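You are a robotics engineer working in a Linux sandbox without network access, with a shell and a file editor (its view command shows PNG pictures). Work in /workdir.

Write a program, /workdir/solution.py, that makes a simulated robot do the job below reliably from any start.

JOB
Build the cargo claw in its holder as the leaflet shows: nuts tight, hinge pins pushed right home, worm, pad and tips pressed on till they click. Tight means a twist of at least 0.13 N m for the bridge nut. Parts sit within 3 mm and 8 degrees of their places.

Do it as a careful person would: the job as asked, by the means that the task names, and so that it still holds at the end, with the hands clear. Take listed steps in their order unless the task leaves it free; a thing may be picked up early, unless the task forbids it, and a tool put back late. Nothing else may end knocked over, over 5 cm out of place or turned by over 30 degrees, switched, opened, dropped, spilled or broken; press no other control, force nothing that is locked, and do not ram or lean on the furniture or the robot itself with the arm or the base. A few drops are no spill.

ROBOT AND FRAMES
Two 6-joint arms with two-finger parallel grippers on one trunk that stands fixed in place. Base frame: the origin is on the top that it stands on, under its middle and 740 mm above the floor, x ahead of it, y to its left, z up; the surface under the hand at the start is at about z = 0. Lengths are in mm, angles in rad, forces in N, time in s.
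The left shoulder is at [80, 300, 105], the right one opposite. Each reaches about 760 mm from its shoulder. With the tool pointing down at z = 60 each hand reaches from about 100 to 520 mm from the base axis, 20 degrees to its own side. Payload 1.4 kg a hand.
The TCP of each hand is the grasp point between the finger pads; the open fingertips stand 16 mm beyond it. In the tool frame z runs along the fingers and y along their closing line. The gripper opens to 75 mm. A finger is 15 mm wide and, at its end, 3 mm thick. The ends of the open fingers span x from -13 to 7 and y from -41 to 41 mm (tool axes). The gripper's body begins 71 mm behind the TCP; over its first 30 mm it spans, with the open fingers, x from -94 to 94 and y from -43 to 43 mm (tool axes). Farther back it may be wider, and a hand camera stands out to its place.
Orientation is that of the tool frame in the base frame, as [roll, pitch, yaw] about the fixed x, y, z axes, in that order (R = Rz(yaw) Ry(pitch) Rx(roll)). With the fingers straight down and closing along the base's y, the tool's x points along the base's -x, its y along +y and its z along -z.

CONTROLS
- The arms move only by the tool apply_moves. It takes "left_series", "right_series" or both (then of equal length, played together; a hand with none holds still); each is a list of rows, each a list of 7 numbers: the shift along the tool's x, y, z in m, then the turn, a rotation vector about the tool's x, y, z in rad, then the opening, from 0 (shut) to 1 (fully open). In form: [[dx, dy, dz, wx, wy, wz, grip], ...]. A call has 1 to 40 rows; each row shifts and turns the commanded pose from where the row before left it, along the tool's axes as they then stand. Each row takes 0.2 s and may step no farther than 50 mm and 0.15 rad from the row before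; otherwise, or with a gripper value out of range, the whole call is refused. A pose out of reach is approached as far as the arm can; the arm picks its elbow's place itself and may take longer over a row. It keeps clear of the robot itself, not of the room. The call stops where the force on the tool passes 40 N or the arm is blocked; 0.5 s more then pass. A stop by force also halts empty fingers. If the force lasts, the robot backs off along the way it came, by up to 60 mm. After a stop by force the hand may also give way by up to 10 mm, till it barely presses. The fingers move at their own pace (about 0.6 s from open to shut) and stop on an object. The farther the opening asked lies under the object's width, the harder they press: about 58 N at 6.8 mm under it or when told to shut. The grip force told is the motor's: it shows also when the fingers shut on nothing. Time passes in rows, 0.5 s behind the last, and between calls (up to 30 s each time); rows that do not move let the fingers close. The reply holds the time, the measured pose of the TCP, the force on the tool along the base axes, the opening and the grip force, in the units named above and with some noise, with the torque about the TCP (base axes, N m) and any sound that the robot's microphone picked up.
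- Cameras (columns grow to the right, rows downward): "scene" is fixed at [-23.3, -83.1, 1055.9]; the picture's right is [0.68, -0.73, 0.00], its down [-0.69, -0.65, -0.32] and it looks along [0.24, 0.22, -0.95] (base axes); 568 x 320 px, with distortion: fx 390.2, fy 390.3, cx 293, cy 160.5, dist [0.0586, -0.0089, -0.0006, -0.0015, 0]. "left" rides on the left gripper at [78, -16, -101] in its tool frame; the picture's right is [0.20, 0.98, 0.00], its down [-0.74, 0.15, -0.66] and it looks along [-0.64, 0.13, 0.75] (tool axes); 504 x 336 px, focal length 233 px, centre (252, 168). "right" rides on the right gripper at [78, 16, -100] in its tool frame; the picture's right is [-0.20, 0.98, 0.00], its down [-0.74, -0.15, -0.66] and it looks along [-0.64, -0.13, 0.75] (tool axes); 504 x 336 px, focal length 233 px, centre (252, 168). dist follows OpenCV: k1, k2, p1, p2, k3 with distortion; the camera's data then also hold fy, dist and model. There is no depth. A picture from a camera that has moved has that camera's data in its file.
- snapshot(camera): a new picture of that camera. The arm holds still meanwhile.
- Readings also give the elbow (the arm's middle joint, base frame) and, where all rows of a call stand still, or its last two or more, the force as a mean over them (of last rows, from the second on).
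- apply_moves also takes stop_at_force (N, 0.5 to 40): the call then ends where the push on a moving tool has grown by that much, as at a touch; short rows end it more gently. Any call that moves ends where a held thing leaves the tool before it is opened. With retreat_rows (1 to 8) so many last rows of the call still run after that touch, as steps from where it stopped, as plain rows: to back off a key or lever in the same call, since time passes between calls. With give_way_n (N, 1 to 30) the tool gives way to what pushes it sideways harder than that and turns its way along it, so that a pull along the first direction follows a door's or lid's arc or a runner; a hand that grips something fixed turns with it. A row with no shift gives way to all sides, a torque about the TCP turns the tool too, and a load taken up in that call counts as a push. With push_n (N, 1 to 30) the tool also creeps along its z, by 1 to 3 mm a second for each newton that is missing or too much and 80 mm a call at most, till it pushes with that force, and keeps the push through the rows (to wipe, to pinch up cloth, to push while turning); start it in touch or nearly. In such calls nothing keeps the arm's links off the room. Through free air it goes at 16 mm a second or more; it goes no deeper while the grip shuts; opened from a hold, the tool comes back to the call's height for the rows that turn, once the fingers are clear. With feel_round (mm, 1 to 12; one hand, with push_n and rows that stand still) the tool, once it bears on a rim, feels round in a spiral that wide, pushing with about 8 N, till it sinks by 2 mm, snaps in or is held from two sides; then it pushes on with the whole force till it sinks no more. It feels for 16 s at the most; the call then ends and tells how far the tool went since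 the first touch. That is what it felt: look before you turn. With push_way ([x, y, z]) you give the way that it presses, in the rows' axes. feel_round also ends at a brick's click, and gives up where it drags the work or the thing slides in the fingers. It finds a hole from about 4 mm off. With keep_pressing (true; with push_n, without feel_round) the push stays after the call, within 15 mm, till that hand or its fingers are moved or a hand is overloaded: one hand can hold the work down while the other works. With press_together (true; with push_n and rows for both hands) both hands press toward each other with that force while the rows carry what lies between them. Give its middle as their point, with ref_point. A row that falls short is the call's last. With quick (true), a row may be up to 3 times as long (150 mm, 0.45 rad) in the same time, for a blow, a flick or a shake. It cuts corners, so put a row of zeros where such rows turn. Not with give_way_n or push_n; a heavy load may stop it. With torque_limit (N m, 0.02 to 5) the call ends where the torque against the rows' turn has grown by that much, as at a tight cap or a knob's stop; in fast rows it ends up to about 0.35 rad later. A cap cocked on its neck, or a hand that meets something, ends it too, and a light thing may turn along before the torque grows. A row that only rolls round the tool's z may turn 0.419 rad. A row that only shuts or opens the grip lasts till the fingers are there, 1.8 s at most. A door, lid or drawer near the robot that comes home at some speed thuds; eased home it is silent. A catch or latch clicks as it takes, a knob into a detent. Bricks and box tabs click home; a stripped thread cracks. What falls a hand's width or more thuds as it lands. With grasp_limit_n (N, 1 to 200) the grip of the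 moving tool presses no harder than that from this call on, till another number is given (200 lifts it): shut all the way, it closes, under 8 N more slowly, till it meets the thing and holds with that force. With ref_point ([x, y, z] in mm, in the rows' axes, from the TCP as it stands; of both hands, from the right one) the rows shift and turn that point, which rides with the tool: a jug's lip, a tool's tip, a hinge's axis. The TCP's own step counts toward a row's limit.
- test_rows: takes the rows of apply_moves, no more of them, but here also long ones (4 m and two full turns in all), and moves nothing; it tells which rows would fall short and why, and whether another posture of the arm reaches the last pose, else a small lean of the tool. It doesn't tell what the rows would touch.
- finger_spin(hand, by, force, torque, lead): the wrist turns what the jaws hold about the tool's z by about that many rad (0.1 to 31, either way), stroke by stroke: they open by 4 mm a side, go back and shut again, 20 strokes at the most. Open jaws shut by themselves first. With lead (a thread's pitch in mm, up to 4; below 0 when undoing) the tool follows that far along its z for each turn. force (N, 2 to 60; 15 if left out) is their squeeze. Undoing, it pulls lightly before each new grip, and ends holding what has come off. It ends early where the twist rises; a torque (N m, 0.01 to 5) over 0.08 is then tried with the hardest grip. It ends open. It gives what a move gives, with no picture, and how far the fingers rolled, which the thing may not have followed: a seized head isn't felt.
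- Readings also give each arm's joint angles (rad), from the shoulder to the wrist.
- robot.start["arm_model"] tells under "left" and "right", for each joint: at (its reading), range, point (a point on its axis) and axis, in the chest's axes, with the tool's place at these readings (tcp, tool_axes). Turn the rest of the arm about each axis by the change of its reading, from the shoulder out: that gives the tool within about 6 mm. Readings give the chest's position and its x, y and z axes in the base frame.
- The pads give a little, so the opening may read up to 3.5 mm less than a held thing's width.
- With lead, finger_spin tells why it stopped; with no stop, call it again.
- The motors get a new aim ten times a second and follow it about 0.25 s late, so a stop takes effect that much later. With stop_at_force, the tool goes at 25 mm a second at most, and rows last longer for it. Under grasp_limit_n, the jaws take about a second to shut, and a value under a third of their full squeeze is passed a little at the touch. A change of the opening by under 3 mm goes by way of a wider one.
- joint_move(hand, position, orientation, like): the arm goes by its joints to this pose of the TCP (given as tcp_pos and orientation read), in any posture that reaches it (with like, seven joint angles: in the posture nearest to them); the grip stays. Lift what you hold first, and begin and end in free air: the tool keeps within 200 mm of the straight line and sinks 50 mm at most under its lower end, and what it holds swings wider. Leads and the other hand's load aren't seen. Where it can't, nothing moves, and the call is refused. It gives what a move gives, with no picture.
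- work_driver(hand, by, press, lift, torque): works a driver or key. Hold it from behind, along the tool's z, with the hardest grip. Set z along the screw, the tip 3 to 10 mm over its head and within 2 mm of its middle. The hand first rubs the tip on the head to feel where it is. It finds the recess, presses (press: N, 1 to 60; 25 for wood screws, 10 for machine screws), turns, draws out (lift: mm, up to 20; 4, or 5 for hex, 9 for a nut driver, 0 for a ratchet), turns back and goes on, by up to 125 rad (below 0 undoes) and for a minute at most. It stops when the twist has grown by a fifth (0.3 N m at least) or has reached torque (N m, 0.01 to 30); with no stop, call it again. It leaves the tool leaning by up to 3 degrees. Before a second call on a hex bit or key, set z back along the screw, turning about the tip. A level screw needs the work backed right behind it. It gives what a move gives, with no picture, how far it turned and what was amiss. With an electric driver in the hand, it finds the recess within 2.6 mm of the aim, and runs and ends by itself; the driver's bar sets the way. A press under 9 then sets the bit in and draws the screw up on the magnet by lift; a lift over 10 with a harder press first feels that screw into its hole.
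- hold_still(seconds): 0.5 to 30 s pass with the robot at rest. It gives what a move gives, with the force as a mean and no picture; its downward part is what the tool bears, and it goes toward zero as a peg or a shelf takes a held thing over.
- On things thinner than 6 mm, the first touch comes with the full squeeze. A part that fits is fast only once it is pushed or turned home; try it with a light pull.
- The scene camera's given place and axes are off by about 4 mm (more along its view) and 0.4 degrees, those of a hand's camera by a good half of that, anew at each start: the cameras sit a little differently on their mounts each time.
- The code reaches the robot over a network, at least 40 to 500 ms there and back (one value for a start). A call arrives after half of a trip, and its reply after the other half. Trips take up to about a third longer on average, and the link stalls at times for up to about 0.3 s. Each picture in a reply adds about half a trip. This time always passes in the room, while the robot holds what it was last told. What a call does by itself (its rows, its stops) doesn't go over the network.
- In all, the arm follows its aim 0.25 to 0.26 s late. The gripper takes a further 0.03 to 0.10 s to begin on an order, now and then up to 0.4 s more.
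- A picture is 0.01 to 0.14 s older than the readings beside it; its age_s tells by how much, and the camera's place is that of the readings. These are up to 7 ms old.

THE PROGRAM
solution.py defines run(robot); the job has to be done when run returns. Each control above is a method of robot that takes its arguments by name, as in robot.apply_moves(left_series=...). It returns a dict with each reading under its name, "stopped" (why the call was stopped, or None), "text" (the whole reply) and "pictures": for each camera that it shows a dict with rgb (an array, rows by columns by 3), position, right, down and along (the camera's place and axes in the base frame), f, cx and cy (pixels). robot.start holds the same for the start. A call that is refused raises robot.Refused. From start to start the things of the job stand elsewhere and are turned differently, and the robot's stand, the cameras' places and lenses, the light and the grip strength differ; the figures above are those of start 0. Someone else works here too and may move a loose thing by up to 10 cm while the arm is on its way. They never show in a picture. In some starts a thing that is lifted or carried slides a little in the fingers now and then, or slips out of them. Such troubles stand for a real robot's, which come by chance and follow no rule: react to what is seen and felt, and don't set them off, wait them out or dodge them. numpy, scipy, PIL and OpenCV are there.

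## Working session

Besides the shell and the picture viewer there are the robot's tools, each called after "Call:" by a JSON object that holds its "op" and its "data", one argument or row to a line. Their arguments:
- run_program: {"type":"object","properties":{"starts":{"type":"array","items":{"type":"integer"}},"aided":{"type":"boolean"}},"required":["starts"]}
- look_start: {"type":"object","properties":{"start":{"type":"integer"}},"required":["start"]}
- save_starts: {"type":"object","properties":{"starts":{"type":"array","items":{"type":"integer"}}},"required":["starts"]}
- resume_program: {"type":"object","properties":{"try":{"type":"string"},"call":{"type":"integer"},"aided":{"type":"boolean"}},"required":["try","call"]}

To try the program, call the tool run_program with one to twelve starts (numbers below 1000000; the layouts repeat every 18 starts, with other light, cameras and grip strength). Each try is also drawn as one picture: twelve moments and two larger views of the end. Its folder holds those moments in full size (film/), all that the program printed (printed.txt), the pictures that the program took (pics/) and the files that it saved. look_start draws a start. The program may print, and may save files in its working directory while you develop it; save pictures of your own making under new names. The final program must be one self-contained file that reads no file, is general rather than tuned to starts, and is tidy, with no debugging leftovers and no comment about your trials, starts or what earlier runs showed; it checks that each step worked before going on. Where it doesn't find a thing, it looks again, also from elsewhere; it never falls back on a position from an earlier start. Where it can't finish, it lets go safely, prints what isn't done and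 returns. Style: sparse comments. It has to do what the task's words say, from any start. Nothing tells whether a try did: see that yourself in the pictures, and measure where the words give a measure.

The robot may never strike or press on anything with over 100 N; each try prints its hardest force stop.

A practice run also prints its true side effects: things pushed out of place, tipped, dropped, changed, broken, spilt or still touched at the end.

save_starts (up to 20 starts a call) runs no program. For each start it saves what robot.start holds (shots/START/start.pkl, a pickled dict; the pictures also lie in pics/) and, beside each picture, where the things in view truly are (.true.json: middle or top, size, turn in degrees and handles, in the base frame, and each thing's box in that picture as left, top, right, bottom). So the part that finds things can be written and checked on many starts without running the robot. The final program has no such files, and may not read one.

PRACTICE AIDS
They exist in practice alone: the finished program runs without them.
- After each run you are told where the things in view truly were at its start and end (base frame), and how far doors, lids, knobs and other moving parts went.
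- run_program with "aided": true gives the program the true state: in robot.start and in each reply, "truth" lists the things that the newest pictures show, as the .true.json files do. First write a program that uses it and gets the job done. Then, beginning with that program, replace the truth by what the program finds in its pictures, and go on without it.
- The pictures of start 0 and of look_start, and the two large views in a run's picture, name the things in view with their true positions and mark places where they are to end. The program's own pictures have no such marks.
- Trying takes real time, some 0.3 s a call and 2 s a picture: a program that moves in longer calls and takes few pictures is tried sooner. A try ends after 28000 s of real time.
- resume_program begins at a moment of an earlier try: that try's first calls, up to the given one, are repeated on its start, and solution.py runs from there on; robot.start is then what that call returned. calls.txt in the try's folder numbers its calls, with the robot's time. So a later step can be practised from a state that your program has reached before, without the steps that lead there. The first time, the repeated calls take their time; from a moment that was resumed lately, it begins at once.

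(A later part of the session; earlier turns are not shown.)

```bash
cd /workdir; sed -n 98,140p src/d_arm.py; cat src/e_parts.py
```

```text
        a, b = self.lengths[:2]
        bend = (r * r + z * z - a * a - b * b) / (2 * a * b)
        elbow = np.arccos(np.where(abs(bend) < 1, bend, np.nan))
        shoulder = np.arctan2(r, z) - np.arctan2(b * np.sin(elbow), a + b * np.cos(elbow))
        return np.stack([heading, shoulder, elbow, pitch - shoulder - elbow, -np.arcsin(np.clip(side[..., 2], -1, 1)),
                         np.arctan2(side[..., 0], side[..., 1])], -1)

    def room(self, q):
        """How far the angles keep from the joints' ends."""
        return np.nan_to_num(np.minimum(q - self.limits[:, 0], self.limits[:, 1] - q).min(-1), nan=-1)

    @staticmethod
    def load(q):
        """Rough torques of the arm's own weight, in N m."""
        upper, fore, hand = np.moveaxis(np.sin(np.cumsum(q[..., 1:4], axis=-1)), -1, 0)
        wrist = hand * (1.0 + 0.5 * np.cos(q[..., 4]))
        tilt = 0.5 * np.sin(q[..., 4]) * np.cos(q[..., 1:4].sum(-1))
        return np.stack([0 * tilt, 8.6 * upper + 5.2 * fore + wrist, 5.2 * fore + wrist, wrist, tilt, 0 * tilt], -1)


def camera_pose(data):
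    axes = np.array([data["right"], data["down"], data["along"]]).T
    return frame(Rotation.from_matrix(axes).as_matrix(), data["position"])


def leeway(way, across, along, tilt, roll):
    """Weights that make one unit of each of these errors of a pose, given in mm and degrees."""
    weight, A = np.zeros((6, 6)), np.outer(way, way)
    weight[:3, :3], weight[3:, 3:] = (np.eye(3) - A) / across + A / along, np.degrees((np.eye(3) - A) / tilt + A / roll)
    return weight


class Arm:
    """One arm: where it truly is, and how to move it in spite of its soft, sticky joints."""

    DRIFT = np.array([1.5, 1.5, 2, 3, 3, 3]) / 1000
    FLEX = np.array([1, 1.35, 2, 6, 14, 10]) / 1000
    FRICTION = np.array([[5.5, 4.5, 18, 13, 11, 10], [4.7, 8.5, 10, 13, 10, 9]]) / 1000
    FRICTION_PER_LOAD = np.array([[0, 2.3, 0, 0, 0, 0], [0, 1.2, 0, 0, 0, 0]]) / 1000
    SCATTER = np.array([1.5, 2.4, 2.6, 1.9, 1.6, 2]) / 1000
    JITTER = 0.0007
    HOME = shift(338, 0, 115) @ turn_y(180)
    STIFFNESS = np.array([80, 80, 80, 10, 10, 10])
# ---------------------------------------------------------------- what the things look like

STUD, HINGE = 26.92, (46.02, 0, 63.6)
CLEVISES = [turn_z(45 + 90 * k) for k in range(4)]
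SLOTS = [shift(0, 58 * k - 87, 10) for k in range(4)]


def holder_solids():
    solids = [(box(-80, 80, -80, 80, 0, 10, 8.6), "plate"), (box(-51.55, 51.55, -51.55, 51.55, 10, 14.65, 4), "grey"),
              (box(-10.66, 10.66, -13.76, -10.91, 14.65, 34.65), "grey"),
              (box(-10.66, 10.66, 31.39, 33.17, 14.65, 34.65), "grey")]
    for s in (-1, 1):
        solids += [(rod(5.12, 14.65, 77, s * STUD), "post"),
                   (lathe((2.64, 77), (2.64, 96.65), (1.64, 98.65), x=s * STUD), "bright"),
                   (box(s * 10.66, s * 13.68, -13.76, 33.17, 14.65, 34.65), "grey")]
    cheek = [(32.97, 14.65), (58.77, 14.65), (58.77, 70.8), (55.92, 73.65), (35.82, 73.65), (32.97, 70.8)]
    for k, clevis in enumerate(CLEVISES):
        solids += placed(turn_z(90 * k), [(box(52.75, 61.31, -15.24, 15.24, 10, 19.3), "black")])
        solids += placed(clevis, [
            (slab(cheek, 6.19, 12.85), "grey"), (slab(cheek, -12.85, -6.19), "grey"),
            (box(32.97, 58.77, -6.19, 6.19, 14.65, 51.6), "grey"), (box(56.9, 58.77, -6.19, 6.19, 51.6, 57.5), "grey"),
            (box(32.97, 35.7, -6.19, 6.19, 51.6, 57.5), "grey"),
            (slab(circle(5.08, HINGE[0], HINGE[2]), -12.9, -12), "brass"),
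            (slab(circle(2.26, HINGE[0], HINGE[2]), -12.95, -12), "hole")])
    return solids


def servo_solids():
    body = [(box(-10, 10, -10.2, 30.4, z0, z1), m)
            for z0, z1, m in ((0, 9.1, "black"), (9.1, 26.5, "purple"), (26.5, 37, "black"))]
    flanges = [(box(-9.3, 9.3, y0, y1, 26.8, 28.8), "black") for y0, y1 in ((-17.6, -10.2), (30.4, 37.8))]
    return body + flanges + [(lathe((2.8, 37), (2.8, 43), (1.8, 44)), "brass")]


def bridge_solids():
    solids = [(rod(11.6, 0, 11.5), "blue"), (lathe((3.4, 11.5), (3.4, 17), (2.4, 18)), "steel"),
              (box(-STUD, STUD, -3.5, 3.5, 0, 11.1), "blue")]
    for x in (-STUD, STUD):
        solids += [(rod(6.45, 0, 11.3, x), "blue"), (rod(2.4, 10, 11.35, x), "hole")]
    return solids


def pin_solids():
    return placed(turn_y(90), [(loft((square(5), -24.5), (square(6), -23.5), (square(6), 0)), "orange"),
                               (lathe((2.4, 0), (2.4, 20), (1.2, 22.5)), "steel")])


def finger_solids():
    outlines = ([(-32.6, 8), (-9.6, 8), (-9.6, 25.5), (-31, 25.5)], [(-9.6, 0), (9.6, 0), (9.6, 25), (-9.6, 25.5)],
                [(-9.6, 25.5), (9.6, 25), (30.2, 58.9), (15, 58.9)],
                [(15, 58.9), (30.2, 58.9), (10.7, 91), (-2, 91), (-2, 86)])
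    return [(slab(outline, -6, 6), "white") for outline in outlines] + [(box(1, 9, -4, 4, 91, 101), "white")]


def rack_solids():
    cheeks = [(box(-13.7, 13.7, side * 6.5, side * 12.2, 0, 14.75), "wood") for side in (-1, 1)]
    return [(box(-40, 40, -115, 115, 0, 10, 4), "wood")] + [s for slot in SLOTS for s in placed(slot, cheeks)]


WORM_SOLIDS = [(lathe((9.8, 0), (11.7, 2.6), (11.7, 17.8), (10.2, 21.1)), "cream"),
        (lathe((3.3, 21.1), (3.3, 30.5), (2.3, 32)), "steel")]
BUSH_SOLIDS = [(rod(8, 0, 10), "brass"), (rod(3.8, 9, 10.05), "hole")]
NUT_SOLIDS = [(rod(4.5, 0, 4.5), "mirror"), (rod(8.5, 4.5, 13.9), "mirror"), (rod(8.5, 13.9, 14), "bright"),
       (rod(2.46, 13, 14.05), "hole")]
PAD_SOLIDS = [(lathe((11, 0), (11, 12.35), (8.1, 16)), "black")]
TIP_SOLIDS = [(loft((square(7.5), 0), (square(7.5), 15.1), (square(5.7), 20)), "red")]


def jaw_solids(side):
    """One jaw, with its pad at y = 0."""
    layers = [(rect(back, front, side * inner, side * outer), z) for z, back, front, inner, outer in (
        (14, -3.74, 5.95, -0.24, 2.62), (8, -11.36, 5.41, 0.06, 4.05), (0, -19.78, 5.47, 0.46, 5.46),
        (-11.92, -30.6, 5.57, 1.06, 7.45), (-49.72, -62, 5.86, 2.95, 23), (-70, -94, 5.9, 3, 23))]
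    return [(loft(a, b), "jaw") for a, b in zip(layers, layers[1:])]


JAWS = {side: Shape(jaw_solids(side)) for side in (-1, 1)}
PALM = Shape([(box(-90, 14, -43, 43, -100, -56), "jaw")])
HAND_BODY = surface([
    (box(-94, 6, -43, 43, -84, -70), "jaw"), (rod(33, -205, -78, -44), "jaw"),
    (box(70, 102, -33, 33, -125, -93), "jaw"), (box(-16, 80, -22, 22, -138, -116), "jaw")], 10)
PINCH = np.array([0.5, 0, 10])


def pointing(heading, lean):
    """A tool that points down with its jaws' slopes toward heading, and leans that way."""
    return turn_z(heading) @ turn_y(180 - lean)


def grips(width, points, headings=(0,), cost=0.0, leans=range(-35, 46, 5)):
    """Tool poses in a part's frame, each with the part's width there and a cost."""
    return [(shift(*point) @ pointing(heading, lean) @ shift(*-PINCH), width, cost + 0.2 * k + ((lean - 10) / 35) ** 2)
            for k, point in enumerate(points) for heading in headings for lean in leans]


def folds(n, turn=turn_z):
    return [turn(360 * k / n) for k in range(n)]


class Kind:
    """A sort of thing: its shape and leading tints, the turns that leave it the same, its grips and ways of lying."""

    def __init__(self, name, solids, key, turns, holds=(), count=1, rests=(), headings=range(0, 360, 20)):
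        self.name, self.shape, self.key, self.count = name, Shape(solids), tint_set(key), count
        self.turns, self.round = np.array(turns), len(turns) > 4
        self.middle = (self.shape.V.min(0) + self.shape.V.max(0)) / 2
        self.radius = norm(self.shape.V - self.middle, axis=1).max()
        self.rests, self.upright = [], shift(z=-self.shape.V[:, 2].min())
        for rest in (np.eye(4), *rests):
            rest = moved(rest, -UP * apply(rest, self.shape.V)[:, 2].min())
            alike = sum(angle(rest[2, :3], turn[:3, :3] @ rest[2, :3]) < 1 for turn in turns)
            self.rests += [turn_z(heading) @ rest for heading in headings if heading < 360 / alike]
        if holds:
            holds = [hold for hold in holds if self.shape.distance(apply(hold[0], HAND_BODY)) > 2]
            self.grips, self.widths, self.costs = (np.array(column) for column in zip(*holds))
            self.points = surface(solids, 4)


HOLDER = Kind("holder", holder_solids(), "dark", folds(1), headings=range(-40, 41, 10))
RACK = Kind("rack", rack_solids(), "wood brass", folds(2), headings=range(0, 180, 10))
SERVO = Kind("servo", servo_solids(), "dark purple", folds(1),
             grips(20, [(0, y, 34) for y in (10, 15, 5, 0, 20)], (90, 270)) + grips(40.6, [(0, 10.1, 38.8)], (0, 180), 2.5))
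WORM = Kind("worm", WORM_SOLIDS, "light", folds(24), grips(23.4, [(0, 0, 13), (0, 0, 17)]))
BUSH = Kind("bush", BUSH_SOLIDS, "brass", folds(24), grips(16, [(0, 0, 9.5)]))
BRIDGE = Kind("bridge", bridge_solids(), "blue", folds(2), grips(23.2, [(0, 0, 9.8)]) + grips(66.7, [(0, 0, 9.8)], (90,), 5))
NUT = Kind("nut", NUT_SOLIDS, "light", folds(24), grips(17, [(0, 0, 12)]), 2)
PAD = Kind("pad", PAD_SOLIDS, "dark", folds(24), grips(22, [(0, 0, 10)]))
FINGER = Kind("finger", finger_solids(), "light", folds(1),
              grips(12, [(11, 0, 42), (17, 0, 51), (21, 0, 60), (15, 0, 71), (9, 0, 82)], (0, 180)), 4, headings=())
PIN = Kind("pin", pin_solids(), "orange", folds(4, turn_x), grips(12, [(-14, 0, 3.8), (-18, 0, 3.8), (-21, 0, 3.8)], (0, 180)), 4)
TIP = Kind("tip", TIP_SOLIDS, "red", folds(4), grips(15, [(0, 0, 11)]), 4)
PARTS = [SERVO, WORM, BUSH, BRIDGE, NUT, PAD, FINGER, PIN, TIP]
```

```bash
cd /workdir; cat src/f_world.py src/g_space.py
```

```text
# ---------------------------------------------------------------- where the things are

def lying(kind, T, mm, deg, sink=0.01):
    """Covariance of a thing that rests at T and is unsure in its place and heading alone."""
    A = adjoint(frame(T[:3, :3].T))
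    return A @ spread([mm, mm, sink], [0.01, 0.01, 0.01 if kind.round and abs(T[2, 2]) > 0.9 else deg]) @ A.T


class Thing:
    """A shape with an uncertain pose on the table, on another thing or in a hand."""

    def __init__(self, belief, kind, T, cov):
        self.belief, self.kind, self.block = belief, kind, belief.add(0, 0)
        self.shape, self.middle, self.radius = kind.shape, kind.middle, kind.radius
        self.seat = self.width = self.grip = self.exit = None
        self.score = 1
        self.put(None, T, cov)

    def put(self, parent, T, cov):
        self.parent, self.origin = parent, T
        self.belief.reset(self.block, cov)

    def local(self):
        return self.origin @ twist(self.belief.x[self.block])

    def place(self):
        """The pose, and its world twist per change of the belief."""
        W, G = self.parent.place() if self.parent else (np.eye(4), np.zeros((6, len(self.belief.x))))
        W = W @ self.local()
        G[:, self.block] = adjoint(W)
        return W, G

    def centre(self):
        return apply(self.pose(), self.middle)

    def gap(self, other):
        return norm(self.centre() - other.centre())

    def pose(self):
        if self.parent is None:
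            return self.local()
        return (self.parent.tool() if isinstance(self.parent, Arm) else self.parent.pose()) @ self.local()


class View:
    """A fresh picture of a hand camera, in which things can be measured."""

    def __init__(self, arm, things, pic=None):
        self.arm, self.things, self.belief = arm, things, arm.belief
        self.pic = pic or arm.snapshot()
        FITS.clear()  #dev

    def hand(self):
        T = inv(self.arm.lens_pose())
        return [(PALM, T)] + [(JAWS[s], T @ shift(0, s * self.arm.width / 2)) for s in JAWS]

    def others(self, thing, T):
        """The hand, and the things that lie before or behind the one at T."""
        eye, items = inv(self.arm.camera()[0]), self.hand()
        P = apply(T, thing.middle)
        for other in self.things:
            if other is not thing:
                U = eye @ other.pose()
                Q = apply(U, other.middle)
                if rad(angle(P, Q)) < 1.2 * (thing.radius / norm(P) + other.radius / norm(Q)) + 0.05:
                    items.append((other.shape, U))
        return items

    def blur(self, thing, T):
        """Covariance of what a model's flaws make of a fitted pose; depth is the least sure."""
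        P = apply(T, thing.middle)
        along, scale = T[:3, :3].T @ unit(P), norm(P) / self.pic.f
        cov = spread(0.15 * scale + 0.03, np.degrees(0.2 * scale / thing.radius))
        cov[:3, :3] += np.outer(along, along) * ((0.8 if thing.kind in PARTS else 0.12) * scale * norm(P) / thing.radius) ** 2
        A = adjoint(shift(*thing.middle))
        return A @ cov @ A.T

    def spacing(self, thing, T):
        return float(np.clip(thing.radius * self.pic.f / norm(apply(T, thing.middle)) / 25, 1.3, 3))

    def fit(self, thing, slack=0):
        """Fits a thing about where it is believed to be, give or take a further covariance."""
        (C, eye), (W, G) = self.arm.camera(), thing.place()
        H, T = adjoint(inv(W)) @ (G - eye), inv(C) @ W
        cov, P = H @ self.belief.P @ H.T + self.blur(thing, T) + slack, apply(T, thing.middle)
        J = (np.eye(3) - np.outer(unit(P), unit(P))) @ T[:3, :3] @ np.c_[np.eye(3), -skew(thing.middle)]
        reach = 3 * np.sqrt(np.linalg.eigvalsh(J @ cov @ J.T)[-1]) * self.pic.f / max(P[2], 30)
        step = self.spacing(thing, T)
        if reach > 5:
            fit = search_fit(self.pic, thing.shape, T, cov, self.others(thing, T), min(reach, 60), step=step)
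        else:
            fit = Fit(self.pic, thing.shape, T, cov, self.others(thing, T), step=step)
        fit.H, fit.change = H, untwist(inv(T) @ fit.T)
        # A small part's size in the picture tells too little of its distance to be learnt from.
        ray = np.r_[unit(P) @ T[:3, :3], 0, 0, 0]
        fit.before = cov + np.outer(ray, ray) * (norm(P) / 12) ** 2 * (thing.kind in PARTS)
        fit.shown, fit.tinted, _, _, fit.bare = self.likeness(thing.kind, fit.T, self.others(thing, fit.T))
        fit.alike = fit.count > 15 and (fit.tinted > 0.5 or (fit.score > 0.55 and fit.bare < 0.35))
        return fit

    def take(self, fit):
        """Learns from a fit; the less so, the farther the linear model has had to stretch."""
        stretch = min(0.3, 2 * norm(fit.change[3:]) + norm(fit.change[:3]) / 300)
        after = inv(inv(fit.before) + fit.info)
        self.belief.absorb(fit.H, fit.before, after @ np.linalg.solve(fit.cov, fit.change), after + stretch ** 2 * (fit.before - after))
        return stretch

    def measure(self, thing, score=0.45, surprise=6.0, again=True):
        """Fits a thing and, if the fit is good, learns from it."""
        fit = self.fit(thing)
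        fit.good = fit.alike and fit.score > score and fit.surprise < surprise
        if again: FITS.append((thing, fit))  #dev
        if fit.good and self.take(fit) > 0.08 and again:
            self.measure(thing, score, surprise, False)
        return fit

    def measure_jaws(self):
        """Learns from the sight of the jaws' blades how the camera sits on the hand."""
        blades = Shape([s for side in JAWS for s in placed(shift(0, side * self.arm.width / 2), JAWS[side].solids[:4])])
        T, H = inv(self.arm.lens_pose()), np.zeros((6, len(self.belief.x)))
        H[:, self.arm.mount] = -adjoint(inv(T))
        cov = H @ self.belief.P @ H.T + spread(0.15, 0.1)
        fit = search_fit(self.pic, blades, T, cov, [(PALM, T)], 14)
        if fit.score > 0.45 and fit.surprise < 6:
            self.belief.absorb(H, cov, untwist(inv(T) @ fit.T), fit.cov)
        return fit

    def sees(self, thing, margin=0):
        P = apply(inv(self.arm.camera()[0]) @ thing.pose(), thing.middle)
        return 40 < P[2] and norm(P) < 560 and self.pic.inside(self.pic.project(P), -margin * thing.radius * self.pic.f / P[2])

    def covered(self, things=None):
        """The pixels that the hand and the known things account for."""
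        eye, mask = inv(self.arm.camera()[0]), np.zeros(self.pic.rgb.shape[:2], np.uint8)
        for shape, T in self.hand() + [(thing.shape, eye @ thing.pose()) for thing in (self.things if things is None else things)]:
            for V, _ in shape.solids:
                P = apply(T, V)
                if P[:, 2].min() > 20:
                    cv2.fillConvexPoly(mask, cv2.convexHull(np.round(self.pic.project(P)).astype(np.int32)), 1)
        return grown(mask, 2)

    def likeness(self, kind, T, others=(), covered=None):
        """How much of a thing at T is in sight, how much of that has its tints, how much of its surroundings
        is table, the middle of its leading tints, and how much of its place is table."""
        P = apply(T, kind.shape.V)
        grid = self.pic.window(P)
        if grid.size < 18 or P[:, 2].min() < 20:
            return 0, 0, 0, None, 0
        rays, (u, v) = self.pic.rays(grid.reshape(-1, 2)), np.moveaxis(grid, -1, 0)
        depth, solid, _ = kind.shape.cast(T, rays)
        body, material = np.isfinite(depth).reshape(u.shape), kind.shape.material[solid].reshape(u.shape)
        plain = (first_hits(others, rays)[0] >= depth).reshape(u.shape) if covered is None else ~covered[v, u]
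        tint, core, ring = self.pic.tints[v, u], grown(body, -1) & plain, grown(body, 3) & ~grown(body, 1) & plain
        leading = body & plain & (SHOWS[material] & kind.key).any(-1) & ~SHOWS[material, 0]
        if not core.any() or not leading.any():
            return 0, 0, 0, None, 0
        shown = (body & plain).sum() / body.sum() * self.pic.inside(self.pic.project(P), 0).mean()
        clean, bare = (tint[ring] == 0).sum() / (ring.sum() + 1), (tint[core] == 0).mean()
        return shown, SHOWS[material, tint][core].mean(), clean, grid[leading].mean(0), bare

    def ground(self, uv, height):
        """The point at some height that a pixel shows."""
        C = self.arm.camera()[0]
        ray = C[:3, :3] @ self.pic.rays(np.asarray(uv, float))
        return C[:3, 3] + ray * (height - C[2, 3]) / min(ray[2], -0.05)

    def patches(self, kind, covered):
        """Middles of the unexplained patches that have a kind's tints and about its size."""
        mask = grown(grown(kind.key[self.pic.tints] & ~covered, -1), 1)
        _, _, boxes, middles = cv2.connectedComponentsWithStats(mask.astype(np.uint8))
        eye = self.arm.camera()[0][:3, 3]
        for (_, _, width, height, area), uv in zip(boxes[1:], middles[1:]):
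            spot = self.ground(uv, 10)
            scale = norm(spot - eye) / self.pic.f / norm(self.pic.rays(uv))
            if norm(spot - eye) < min(520, 2 * eye[2]) and spot[0] > -40 and area > 15:
                if 0.3 < np.sqrt(area) * scale / kind.radius and max(width, height) * scale / kind.radius < 3.6:
                    yield uv

    def doubt(self, W):
        """Covariance of the camera's pose, as it shows in a thing at W."""
        H = adjoint(inv(W)) @ self.arm.camera()[1]
        return H @ self.belief.P @ H.T

    def guesses(self, kind, uv, covered):
        """The best fits of a kind, in any of its ways of lying, to the patch at uv."""
        C, rough = self.arm.camera()[0], []
        for rest in kind.rests:
            middle = apply(rest, kind.middle)
            W = moved(rest, self.ground(uv, middle[2]) - middle)
            for last in (False, False, True)[kind in PARTS:]:
                shown, tinted, clean, at, _ = self.likeness(kind, inv(C) @ W, covered=covered)
                if at is not None and not last:
                    W = moved(W, self.ground(uv, middle[2]) - self.ground(at, middle[2]))
            rough.append((tinted * clean * (shown > 0.4), W))
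        for rating, W in sorted(rough, key=lambda pair: -pair[0])[:3]:
            if rating > 0.3:
                probe, T = Thing(Belief(), kind, W, 0), inv(C) @ W
                cov = lying(kind, W, 3 + kind.radius / 6, 10, 1) + self.doubt(W)
                fit = search_fit(self.pic, kind.shape, T, cov, self.others(probe, T), 5 + kind.radius / 6, step=self.spacing(probe, T))
                shown, tinted, clean = self.likeness(kind, fit.T, covered=covered)[:3]
                if shown > 0.6 and fit.count > 18 and fit.score > 0.55 and fit.score * tinted * clean > (0.5 if kind in PARTS else 0.36):
                    found, middle = C @ fit.T, apply(W, kind.middle)
                    turn = rot(UP * rotvec(found[:3, :3] @ W[:3, :3].T)) @ W[:3, :3]
                    spot = self.ground(self.pic.project(apply(fit.T, kind.middle)), middle[2])
                    yield fit.score * tinted * clean, kind, frame(turn, spot - turn @ kind.middle)

    def adopt(self, kind, W):
        """Adds a thing at W if the picture bears it out."""
        thing = Thing(self.belief, kind, W, lying(kind, W, 15, 5))
        if self.measure(thing, 0.55, 4.5).good:
            self.things[:] = [old for old in self.things if old.parent or old.gap(thing) > 0.5 * min(kind.radius, old.radius)]
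            self.things.append(thing)

    def discover(self, kinds, near=None):
        covered, eye = self.covered(), inv(self.arm.camera()[0])
        found = [guess for kind in kinds for uv in self.patches(kind, covered)
                 if near is None or norm(self.ground(uv, 10) - near) < 640 for guess in self.guesses(kind, uv, covered)]
        taken = []
        for _, kind, W in sorted(found, key=lambda guess: -guess[0]):
            P = apply(eye @ W, kind.middle)
            if all(rad(angle(P, other)) > 0.8 * radius / norm(other) for other, radius in taken):
                taken.append((P, kind.radius))
                self.adopt(kind, W)

    def discover_fingers(self, rack):
        for slot in SLOTS:
            poses = rack.pose() @ slot @ RACK.turns
            probes = [Thing(self.belief, FINGER, W, lying(FINGER, W, 1.5, 1.5, 0.2) + spread(0.01, 1)) for W in poses
                      if not any(old.kind is FINGER and norm(old.pose()[:3, 3] - W[:3, 3]) < 20 for old in self.things)]
            fits = [(self.fit(probe), probe) for probe in probes if self.sees(probe)]
            fit, probe = max(fits, key=lambda pair: pair[0].score * pair[0].tinted, default=(None, None))
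            if fit and fit.shown > 0.6 and fit.score > 0.5 and fit.tinted > 0.7:
                self.take(fit)
                self.things.append(probe)

    def study(self):
        """Measures the known things in sight, forgets loose ones that are gone, and adds new ones."""
        for thing in sorted(self.things, key=lambda thing: -thing.radius):
            if thing.parent is None and self.sees(thing, thing.kind not in PARTS) and (thing.kind not in PARTS or self.sure()):
                fit = self.measure(thing)
                if thing.kind in PARTS and not fit.good and fit.shown > 0.75 and fit.bare > 0.5:
                    self.things.remove(thing)
        for kind in (HOLDER, RACK):
            if not any(thing.kind is kind for thing in self.things):
                self.discover([kind])
        for thing in list(self.things):
            if thing.kind is RACK and self.sure():
                self.discover_fingers(thing)
            if thing.kind is HOLDER and self.sure():
                self.discover(PARTS, thing.centre())

    def sure(self):
        """Whether the camera's tilt is known well enough to tell small things apart by their places."""
        return np.trace(self.doubt(np.eye(4))[3:5, 3:5]) < rad(1.2) ** 2
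# ---------------------------------------------------------------- free space and ways through it

JAW_POINTS = {side: np.vstack([surface(JAWS[side].solids, 4.5), box(-3, 5.9, 0, 2.6 * side, 15.9, 16)]) for side in JAWS}
LINK_GIRTH = 38 * np.array([[1, 0, 0], [-1, 0, 0], [0, 1, 0], [0, -1, 0], [0, 0, -1]])


def hand_points(width):
    return np.vstack([HAND_BODY] + [JAW_POINTS[s] + [0, s * width / 2, 0] for s in JAWS])


class Terrain:
    """Height maps of the obstacles, grown by each of a few margins."""

    MARGINS = (1, 2.5, 5, 10, 20)
    CORNER, SIZE = np.array([-300, -1000]), (1200, 2000)

    def __init__(self, solids):
        self.maps = [np.zeros(self.SIZE, np.int16) for _ in self.MARGINS]
        for V in sorted(solids, key=lambda V: V[:, 2].max()):
            outline = cv2.convexHull(np.round(8 * (V[:, :2] - self.CORNER)[:, ::-1]).astype(np.int32))
            for heights, margin in zip(self.maps, self.MARGINS):
                top = int(4 * (V[:, 2].max() + margin))
                cv2.fillConvexPoly(heights, outline, top, shift=3)
                cv2.polylines(heights, [outline], True, top, int(2 * margin), shift=3)

    def clearance(self, X, floor=0.0):
        """The widest margin that each set of points keeps; from the table it keeps floor times as much."""
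        at = np.clip(X[..., :2] - self.CORNER + 0.5, 0, np.subtract(self.SIZE, 1)).astype(np.int32)
        cell, z = at[..., 0] * self.SIZE[1] + at[..., 1], 4 * X[..., 2]
        clear, open_ = np.zeros(len(X)), np.arange(len(X))
        for heights, margin in zip(self.maps, self.MARGINS):
            open_ = open_[(z[open_] > np.maximum(heights.ravel()[cell[open_]], 4 * max(1.5, floor * margin))).all(1)]
            clear[open_] = margin
        return clear

    def around(self, arm, Q, points, floor=0.0):
        """The clearance of the forearm, and of points that ride with the tool, at each set of angles."""
        clear, share = np.zeros(len(Q)), np.linspace(0, 1, 5)[:, None]
        for first in range(0, len(Q), 200):
            q = Q[first:first + 200]
            P = arm.link.points(q)
            motor = P[:, 2:] - 52 * (spin(2, q[:, 0]) @ spin(1, q[:, 1:4].sum(1)))[:, None, :, 0]
            links = np.concatenate([P[:, 1:2] + share * (P[:, 2:3] - P[:, 1:2]), P[:, 3:], motor], 1)
            links = (links[:, :, None] + LINK_GIRTH).reshape(len(q), -1, 3)
            clear[first:first + 200] = self.clearance(np.concatenate([apply(arm.tool(q), points), links], 1), floor)
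        return clear

    def route(self, arm, goal, points, rng):
        """Angles to pass on the way to goal, each with the least clearance of its leg."""
        ends = np.array([arm.q, goal])
        high = np.c_[ends[:, 0], [[-0.2, 1.1, 1.6]] * 2, ends[:, 4:]]
        vias = [ends + (high - ends) * share for share in (0.15, 0.35, 0.6, 1)]
        vias += [arm.within_limits(arm.joints_for(moved(arm.tool(ends), UP * rise))) for rise in (20, 45, 80)]
        vias = np.vstack(vias)
        vias = np.vstack([vias, np.repeat(vias, 2, axis=0) + rng.normal(0, 0.2, (2 * len(vias), 6))])
        vias = vias[arm.link.room(vias) > 0]
        nodes = np.vstack([ends, vias[self.around(arm, vias, points) > 0]])
        length = norm((nodes[:, None] - nodes) * [400, 400, 300, 240, 190, 110], axis=2)
        cost, clear = length + 120, {}
        while True:
            before = dijkstra(cost, indices=0, return_predecessors=True)[1]
            if before[1] < 0:
                raise Setback("there is no free way")
            path = [1]
            while path[0]:
                path.insert(0, before[path[0]])
            legs = list(zip(path, path[1:]))
            if all(leg in clear for leg in legs):
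                return [(nodes[b], clear[a, b]) for a, b in legs]
            for a, b in set(legs) - set(clear):
                n = int(length[a, b] / 12) + 2
                c = self.around(arm, nodes[a] + (nodes[b] - nodes[a]) * (np.arange(n)[:, None] + 0.5) / n, points, 3)
                clear[a, b] = c.min()
                # Only the first steps may graze something, if the arm already stands that close.
                excused = min(np.argmax(np.r_[c, 1] > 0), 4) * (a == 0)
                risk = length[a, b] * np.mean((20 / np.maximum(c, 1)) ** 1.3 - 1) + 3000 * excused
                cost[a, b] = 0 if (c == 0).sum() > excused else cost[a, b] + risk
```

```bash
cd /workdir; cat src/h_bench.py src/i_plan.py
```

```text
# ---------------------------------------------------------------- looking about

STANCES = np.array([turn_z(way) @ turn_y(-tilt) @ pointing(roll - way, 0) for tilt in (0, 15, 30, 45, 60)
                    for way in range(0, 360, 30 if tilt else 360) for roll in range(0, 360, 20)])
CELLS = np.moveaxis(np.mgrid[0:900:10, -1000:1000:10, 0:1][..., 0], 0, -1) + np.array([5.0, 5, 0])
NEAR, AJAR = 430, 12


class Bench:
    """The two arms, and what they know of the table."""

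    def __init__(self, robot):
        self.robot, self.belief, self.rng = robot, Belief(), np.random.default_rng(1)
        self.arms = [Arm(robot, name, self.belief) for name in ("left", "right")]
        self.things, self.active, self.hands = [], None, self.arms
        self.seen, self.table, self.wood = np.zeros((3, *CELLS.shape[:2]), bool)
        sides = [arm.tool()[1, 3] for arm in self.arms]
        self.ends = [min(sides[1] - 90, -NEAR), max(sides[0] + 90, NEAR)]

    def all(self, kind):
        return [thing for thing in self.things if thing.kind is kind]

    def loose(self, kind):
        return [thing for thing in self.all(kind) if thing.parent is None]

    def surroundings(self):
        """Solids that stand for the trunk, the arms' feet and all that has not been seen to be bare table."""
        solids = [rod(53, 0, 60), rod(42, 0, 105), box(-300, 24, -24, 24, 0, 1000)]
        solids += [rod(60, 0, 150, *arm.link.base[:2]) for arm in self.arms]
        solids += [box(-300, 900, -1000, self.ends[0], 0, 1000), box(-300, 900, self.ends[1], 1000, 0, 1000)]
        if not (self.all(HOLDER) and self.all(RACK)):
            solids.append(box(150, NEAR, -1000, 1000, 0, 112))
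        elif len(self.all(FINGER)) < FINGER.count:
            solids.append(apply(self.all(RACK)[0].pose(), box(-36, 36, -98, 98, 0, 112)))
        free = self.table | (CELLS[..., 0] < NEAR)
        for thing in self.things:
            if thing.parent is None:
                V = apply(thing.pose(), thing.shape.V)[:, 1::-1] - CELLS[0, 0, 1::-1]
                free |= grown(cv2.fillConvexPoly(np.uint8(free) * 0, cv2.convexHull(np.int32(V / 10 + 0.5)), 1), 2)
        free = grown(grown(free, 4), -4)
        fronts = 10 * np.argmin(np.vstack([free[:, ::2] & free[:, 1::2], np.zeros(100, bool)]), axis=0)
        for x, y in zip(fronts, range(-1000, 1000, 20)):
            # Behind the holder stands the leaflet, which leans back.
            leans = any(abs(y - holder.centre()[1]) < 220 for holder in self.all(HOLDER))
            steps = [(x + 0.55 * z, z + 20) for z in range(0, 241, 15)] if leans else [(x, 255)]
            solids += [box(front, 900, y, y + 20, 0, top) for front, top in steps]
        return solids

    def terrain(self, arm, without=None, ghosts=()):
        """What an arm must keep clear of, less one thing and with some (kind, pose) that are not there yet."""
        items = [(thing.kind, thing.pose()) for thing in self.things if thing not in (without, arm.held)]
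        solids = [apply(T, V) for kind, T in [*items, *ghosts] for V, _ in kind.shape.solids]
        other = self.arms[arm is self.arms[0]]
        q = self.parked(other)
        links = other.link.points(q)[1:, None] + 1.2 * LINK_GIRTH
        solids += [apply(other.tool(q), hand_points(AJAR)), links.reshape(-1, 3)]
        return Terrain(self.surroundings() + solids)

    def load_points(self, arm, width):
        points = hand_points(width)[::2]
        return np.vstack([points, apply(arm.held.local(), arm.held.kind.points)]) if arm.held else points

    def parked(self, arm):
        return np.array([0.15 * np.sign(arm.link.base[1]), -0.45, 1.25, 1.6, 0, 0])

    def use(self, arm):
        """Parks the arm that worked last, if it is not this one."""
        if self.active not in (None, arm):
            self.travel(self.active, self.parked(self.active), AJAR)
        self.active = arm

    def travel(self, arm, goal, opening=None):
        self.use(arm)
        legs = self.terrain(arm).route(arm, goal, self.load_points(arm, max(arm.width, opening or 0)), self.rng)
        log("  travel", arm.name, [float(c) for _, c in legs])  #dev
        for k, (q, clear) in enumerate(legs):
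            late = k == 0 and len(legs) > 1 and clear < 20
            if not arm.follow([q], np.interp(clear, [2.5, 20], [70, 220]), None if late else opening, 2 * (q is legs[-1][0])):
                raise Setback("the arm was stopped on its way")

    def wake(self):
        """Raises both hands, and lets each camera learn its mount from the sight of its jaws."""
        for arm in self.arms:
            rise = arm.link.solve(moved(arm.link.pose(arm.q), 70 * UP))
            parked = self.parked(arm)
            arm.follow([arm.within_limits(rise), np.r_[rise[0], parked[1:]]], rest=0)
            arm.follow([parked], rest=0)
            for opening in (arm.WIDEST, 40, AJAR):
                arm.wait(2, opening)
                View(arm, self.things).measure_jaws()

    def look(self, arm):
        """Takes a picture and learns what it shows of the table."""
        view = View(arm, self.things)
        view.study()
        eye = view.arm.camera()[0]
        P = apply(inv(eye), CELLS.reshape(-1, 3)).reshape(CELLS.shape)
        uv, covered, far = view.pic.project(P), view.covered(), norm(P, axis=2)
        shown = view.pic.inside(uv) & (P[..., 2] > 0) & (far < 1.75 * eye[2, 3])
        u, v = np.round(uv[shown]).astype(int).T
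        self.table[shown] |= ~covered[v, u] & (view.pic.tints[v, u] == 0)
        self.wood[shown] |= grown(RACK.key[view.pic.tints] & ~covered, -2)[v, u]
        if view.sure() == bool(self.all(HOLDER)):
            plain = ~grown(view.covered(()), 12)[v, u] & view.pic.inside(uv[shown], 18)
            self.seen[shown] |= plain & (far[shown] < 470) & (far[shown] > 1.05 * eye[2, 3])
        rows = CELLS[0, self.table[:60].sum(0) > 8, 1].tolist()
        self.ends = [min([self.ends[0], *rows]), max([self.ends[1], *rows])]
        return view

    def look_at(self, point, distance, arms=None, unlike=()):
        """Looks at a point from above, if possible not from the directions in unlike. Returns the view, or None."""
        choices = []
        for arm in arms or self.hands:
            spot = apply(arm.lens, distance * unit([0, -0.2, 1]))
            poses = frame(STANCES[:, :3, :3], point - STANCES[:, :3, :3] @ spot)
            Q = arm.joints_for(poses)
            keep = arm.link.room(Q) > 0.08
            keep[keep] = self.terrain(arm).around(arm, Q[keep], self.load_points(arm, arm.width), 3) >= 20
            for q, eye in zip(Q[keep], poses[keep] @ arm.lens):
                sight = unit(point - eye[:3, 3])
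                cost = (angle(sight, -UP) / 30) ** 2 + 0.5 * norm((q - arm.q) * [1, 1, 1, 1, 1, 0.5]) + abs(q[4]) / 2
                cost += 1.5 * (arm is not self.active) + sum(max(0, 4 - angle(sight, old) / 10) for old in unlike)
                choices.append((cost, arm, q, sight))
        if not choices:
            return None
        _, arm, q, sight = min(choices, key=lambda choice: choice[0])
        self.travel(arm, q, None if arm.held else AJAR)
        view = self.look(arm)
        view.sight = sight
        return view

    def search(self, centre, done):
        """Looks over the unseen table, outward from centre, until done(). Tells whether that came about."""
        reach, off = np.min([norm(CELLS - arm.link.base, axis=2) for arm in self.hands], 0), norm((CELLS - centre)[..., :2], axis=2)
        within = (reach < 640) & (reach > 90) & (norm(CELLS, axis=2) > 60) & (CELLS[..., 0] < 640) & (off < 700)
        aimed = np.zeros_like(self.seen)
        while not done():
            wanted = ~self.seen * (CELLS[..., 1] > self.ends[0] - 60) * (CELLS[..., 1] < self.ends[1] + 60)
            wanted = within / (1 + (off / 300) ** 2) * (wanted + 30 * self.wood * (not self.all(RACK)))
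            gain = cv2.GaussianBlur(wanted, (0, 0), 8, borderType=cv2.BORDER_CONSTANT) * (wanted > 0) * ~aimed
            if gain.max() < 0.004:
                return False
            spot = CELLS.reshape(-1, 3)[gain.argmax()]
            aimed |= norm(CELLS - spot, axis=2) < 70
            view = any(self.look_at(spot, distance) for distance in (310, 400, 230))
            log("search", spot, view, "%.3f" % gain.max(), len(self.things))  #dev
        return True

    def look_round(self, point, distances, arms=None, done=lambda: False):
        """Looks at a point from one side after another, until done(). Returns the number of looks."""
        sights = []
        for distance in distances:
            view = None if done() else self.look_at(point, distance, arms, sights)
            sights += [view.sight] if view else []
        return len(sights)

    def survey(self):
        """Finds the holder and the rack, gauges both arms on the holder, then finds the parts."""
        for _ in range(2):
            self.seen[:] = False
            self.search(np.array([300.0, 0, 0]), lambda: self.all(HOLDER) and self.all(RACK))
        if not (self.all(HOLDER) and self.all(RACK)):
            raise Setback("the holder or the rack was not found")
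        self.holder, self.rack = self.all(HOLDER)[0], self.all(RACK)[0]
        self.hands = [arm for arm in sorted(self.arms, key=lambda arm: arm is not self.active)
                      if self.look_round(self.holder.centre(), (200, 260, 200), [arm]) > 1]
        self.look_round(self.rack.centre(), (290, 250, 330, 290), done=lambda: len(self.all(FINGER)) == FINGER.count)
        self.search(self.holder.centre(), lambda: all(len(self.all(kind)) >= kind.count for kind in PARTS))
# ---------------------------------------------------------------- choosing grips

Ledge = namedtuple("Ledge", "depth room")
Stance = namedtuple("Stance", "cost turn out")
Move = namedtuple("Move", "cost arm part seat hold width out")
NO_MOVE = Move(np.inf, *[None] * 6)
WIDE, LOOSE, HOVER = 14, 4, 10


class Seat:
    """Where the hand leaves a part: its pose on a parent, the ledges that its nose may catch on (how far short
    of home, and the room to either side), the forces to press it home with, how far it then sinks by itself,
    and the play that it has there."""

    def __init__(self, kind, parent, T, ledges=(), presses=(5,), clicks=False, sinks=0, way=-UP, nose=(0, 0, 0),
                 turns=None, play=spread([0.3, 0.3, 0.15], 0.4)):
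        self.kind, self.parent, self.T, self.part = kind, parent, T, None
        self.ledges = [Ledge(depth, np.array(room, float)) for depth, *room in ledges]
        self.entry = ledges[0][0] if ledges else 0
        self.presses, self.clicks, self.sinks, self.play = presses, clicks, sinks, play
        self.own_axes, self.nose = np.vstack([np.eye(3)[np.equal(way, 0)], way]), np.array(nose, float)
        self.turns = kind.turns if turns is None else turns

    def pose(self):
        return self.parent.pose() @ self.T if self.parent else self.T

    def axes(self):
        """Two directions across the part's way, and that way."""
        return self.own_axes @ self.pose()[:3, :3].T

    def way(self):
        return self.axes()[2]


class Planner(Bench):
    """Chooses arms, grips and the order of like parts."""

    def ease(self, arm, terrain, poses, points, least=0.07):
        """A cost for each tool pose that grows near the joints' ends and near obstacles."""
        Q = arm.joints_for(poses)
        room, cost = arm.link.room(Q), np.full(len(Q), np.inf)
        ok = room > least
        clear = terrain.around(arm, Q[ok], points)
        cost[ok] = np.where(clear > 0, 0.12 / room[ok] + 3.5 / np.maximum(clear, 1) + 0.5 * Q[ok, 4] ** 2, np.inf)
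        return cost

    def stances(self, arm, terrain, kind, W, turns, grips, opening, lift, least=0.07):
        """For each grip, the best way to stand at a part at W, to move it by lift, and to leave it."""
        poses = (W @ turns @ grips[:, None]).reshape(-1, 4, 4)
        points, body = hand_points(opening)[::2], apply(W, kind.shape.V)
        cost = self.ease(arm, terrain, poses, points, least)
        for share in (1, 0.5):
            ok = np.isfinite(cost)
            cost[ok] = np.maximum(cost[ok], 0.6 * self.ease(arm, terrain, moved(poses[ok], share * lift), points, least))
        leaving, outs = np.full(len(poses), np.inf), np.zeros((len(poses), 3))
        for slant in (0, 0.5, 1, 2):
            ok = np.flatnonzero(np.isfinite(cost) & (leaving > 0.4 + slant / 2))
            ways = (1 - slant) * UP - slant * poses[ok, :3, 2]
            ways /= norm(ways, axis=1)[:, None]
            tip = np.einsum("nij,nj->ni", apply(poses[ok], points), ways).min(1)
            out = ways * ((ways @ body.T).max(1) - tip + 9)[:, None]
            effort = np.max([self.ease(arm, terrain, moved(poses[ok], share * out), points, least) for share in (0.3, 0.65, 1)], 0)
            effort = 0.3 * effort + slant / 2 + norm(out, axis=1) / 200
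            better = effort < leaving[ok]
            leaving[ok[better]], outs[ok[better]] = effort[better], out[better]
        near = norm(apply(poses, HAND_BODY[::8])[..., :2] - arm.link.base[:2], axis=2).min(1)
        cost += leaving + np.clip((130 - near) / 30, 0, 3)
        for name, T, penalty in self.shunned:
            if name == arm.name:
                cost[(abs(poses - T)[:, :3] < [0.15, 0.15, 0.15, 8]).all((1, 2))] += penalty
        cost, outs = cost.reshape(len(grips), -1), outs.reshape(len(grips), -1, 3)
        return [Stance(cost[g, k], turns[k], outs[g, k]) for g, k in enumerate(cost.argmin(1))]

    def lift(self, part):
        return UP * (HOVER + 22 if part.kind is FINGER else 22) if part.exit is None else part.exit

    def moves(self, parts, seats, ghosts=()):
        """The best move of each part to each seat, with room left for parts in the seats called ghosts."""
        kind, best = seats[0].kind, {}
        for arm in self.hands:
            plain = self.terrain(arm)
            for width in np.unique(kind.widths):
                grips, costs = kind.grips[kind.widths == width], kind.costs[kind.widths == width]
                picks = [self.stances(arm, self.terrain(arm, part) if part in self.things else plain, kind, part.pose(),
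                                      kind.turns, grips, width + WIDE, self.lift(part)) for part in parts]
                used = np.flatnonzero(np.isfinite([[stance.cost for stance in pick] for pick in picks]).any(0))
                for seat in seats if len(used) else ():
                    others = [(kind, other.pose()) for other in ghosts if other is not seat]
                    puts = self.stances(arm, self.terrain(arm, None, others) if others else plain, kind, seat.pose(), seat.turns,
                                        grips[used], width + LOOSE, -seat.way() * (seat.entry + HOVER))
                    for (part, pick), (g, put) in itertools.product(zip(parts, picks), zip(used, puts)):
                        cost = costs[g] + pick[g].cost + 1.5 * put.cost + 0.3 * (arm is not self.active)
                        if cost < best.get((part, seat), NO_MOVE).cost:
                            best[part, seat] = Move(cost, arm, part, seat, pick[g].turn @ grips[g], width, pick[g].out)
        return {pair: best.get(pair, NO_MOVE) for pair in itertools.product(parts, seats)}

    def next_pair(self, parts, seats):
        """Shares out the parts among the seats; returns the pair that would be hardest to do last."""
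        cost = {pair: min(move.cost, 40) for pair, move in self.moves(parts, seats, seats).items()}
        shares = [list(zip(chosen, order)) for chosen in itertools.combinations(parts, min(len(parts), len(seats)))
                  for order in itertools.permutations(seats, len(chosen))]
        log("  costs", np.array([[cost[p, s] for s in seats] for p in parts]).round(1).tolist())  #dev
        return max(min(shares, key=lambda pairs: sum(cost[pair] ** 2 for pair in pairs)), key=cost.get)

    def allowed(self, move):
        T = move.part.pose() @ move.hold
        self.use(move.arm)
        if move.arm.admits(T):
            return True
        self.shunned.append((move.arm.name, T, np.inf))
        return False

    def plan(self, part, seat):
        """The best move of a part to a seat that the robot allows."""
        for _ in range(10):
            move = self.moves([part], [seat])[part, seat]
            if move is NO_MOVE or self.allowed(move):
                return move
        return NO_MOVE

    def spots(self, kind):
        """For a few places on bare table, the roomiest and handiest first, a seat for each heading."""
        taken = np.vstack([apply(thing.pose(), thing.shape.V)[::3, :2] for thing in self.things if not thing.parent])
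        plate = apply(self.holder.pose(), surface(HOLDER.shape.solids[:1], 20))[:, :2]
        cells = CELLS[::2, ::2][(self.table & (CELLS[..., 0] > 110) & (CELLS[..., 0] < NEAR - 30))[::2, ::2]]
        room = norm(cells[:, None, :2] - np.vstack([taken, plate]), axis=2).min(1) - kind.radius
        reach = np.array([norm(cells - arm.link.base, axis=1) for arm in self.hands])
        worth = np.where((room > 22) & (reach.min(0) > 170), np.minimum(room, 60) - reach.max(0) / 5, -np.inf)
        headings = (0,) if kind.round else range(0, 360 // (1 if kind is PIN else len(kind.turns)), 30)
        for _ in range(8):
            if np.isfinite(worth.max()):
                spot = cells[worth.argmax()]
                worth[norm(cells - spot, axis=1) < 90] = -np.inf
                yield [Seat(kind, None, shift(*spot) @ turn_z(heading) @ kind.upright) for heading in headings]

    def relay(self, part, seat):
        """The move to the best stop on the table on the way to a seat, with the cost of both legs."""
        best = np.inf, None
        for k, stops in enumerate(self.spots(part.kind)):
            first = self.moves([part], stops)
            stops = [stop for stop in stops if first[part, stop] is not NO_MOVE]
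            probes = [Thing(Belief(), part.kind, stop.pose(), 0) for stop in stops]
            second = self.moves(probes, [seat]) if stops else {}
            costs = [(first[part, stop].cost + second[probe, seat].cost, stop) for stop, probe in zip(stops, probes)]
            best = min([best, *costs], key=lambda pair: pair[0])
            log("  relay", np.round([c for c, _ in costs], 1))  #dev
            if best[0] < 9 + 3 * k:
                break
        move = self.plan(part, best[1]) if best[1] else NO_MOVE
        return move if move is NO_MOVE else move._replace(cost=best[0])
```

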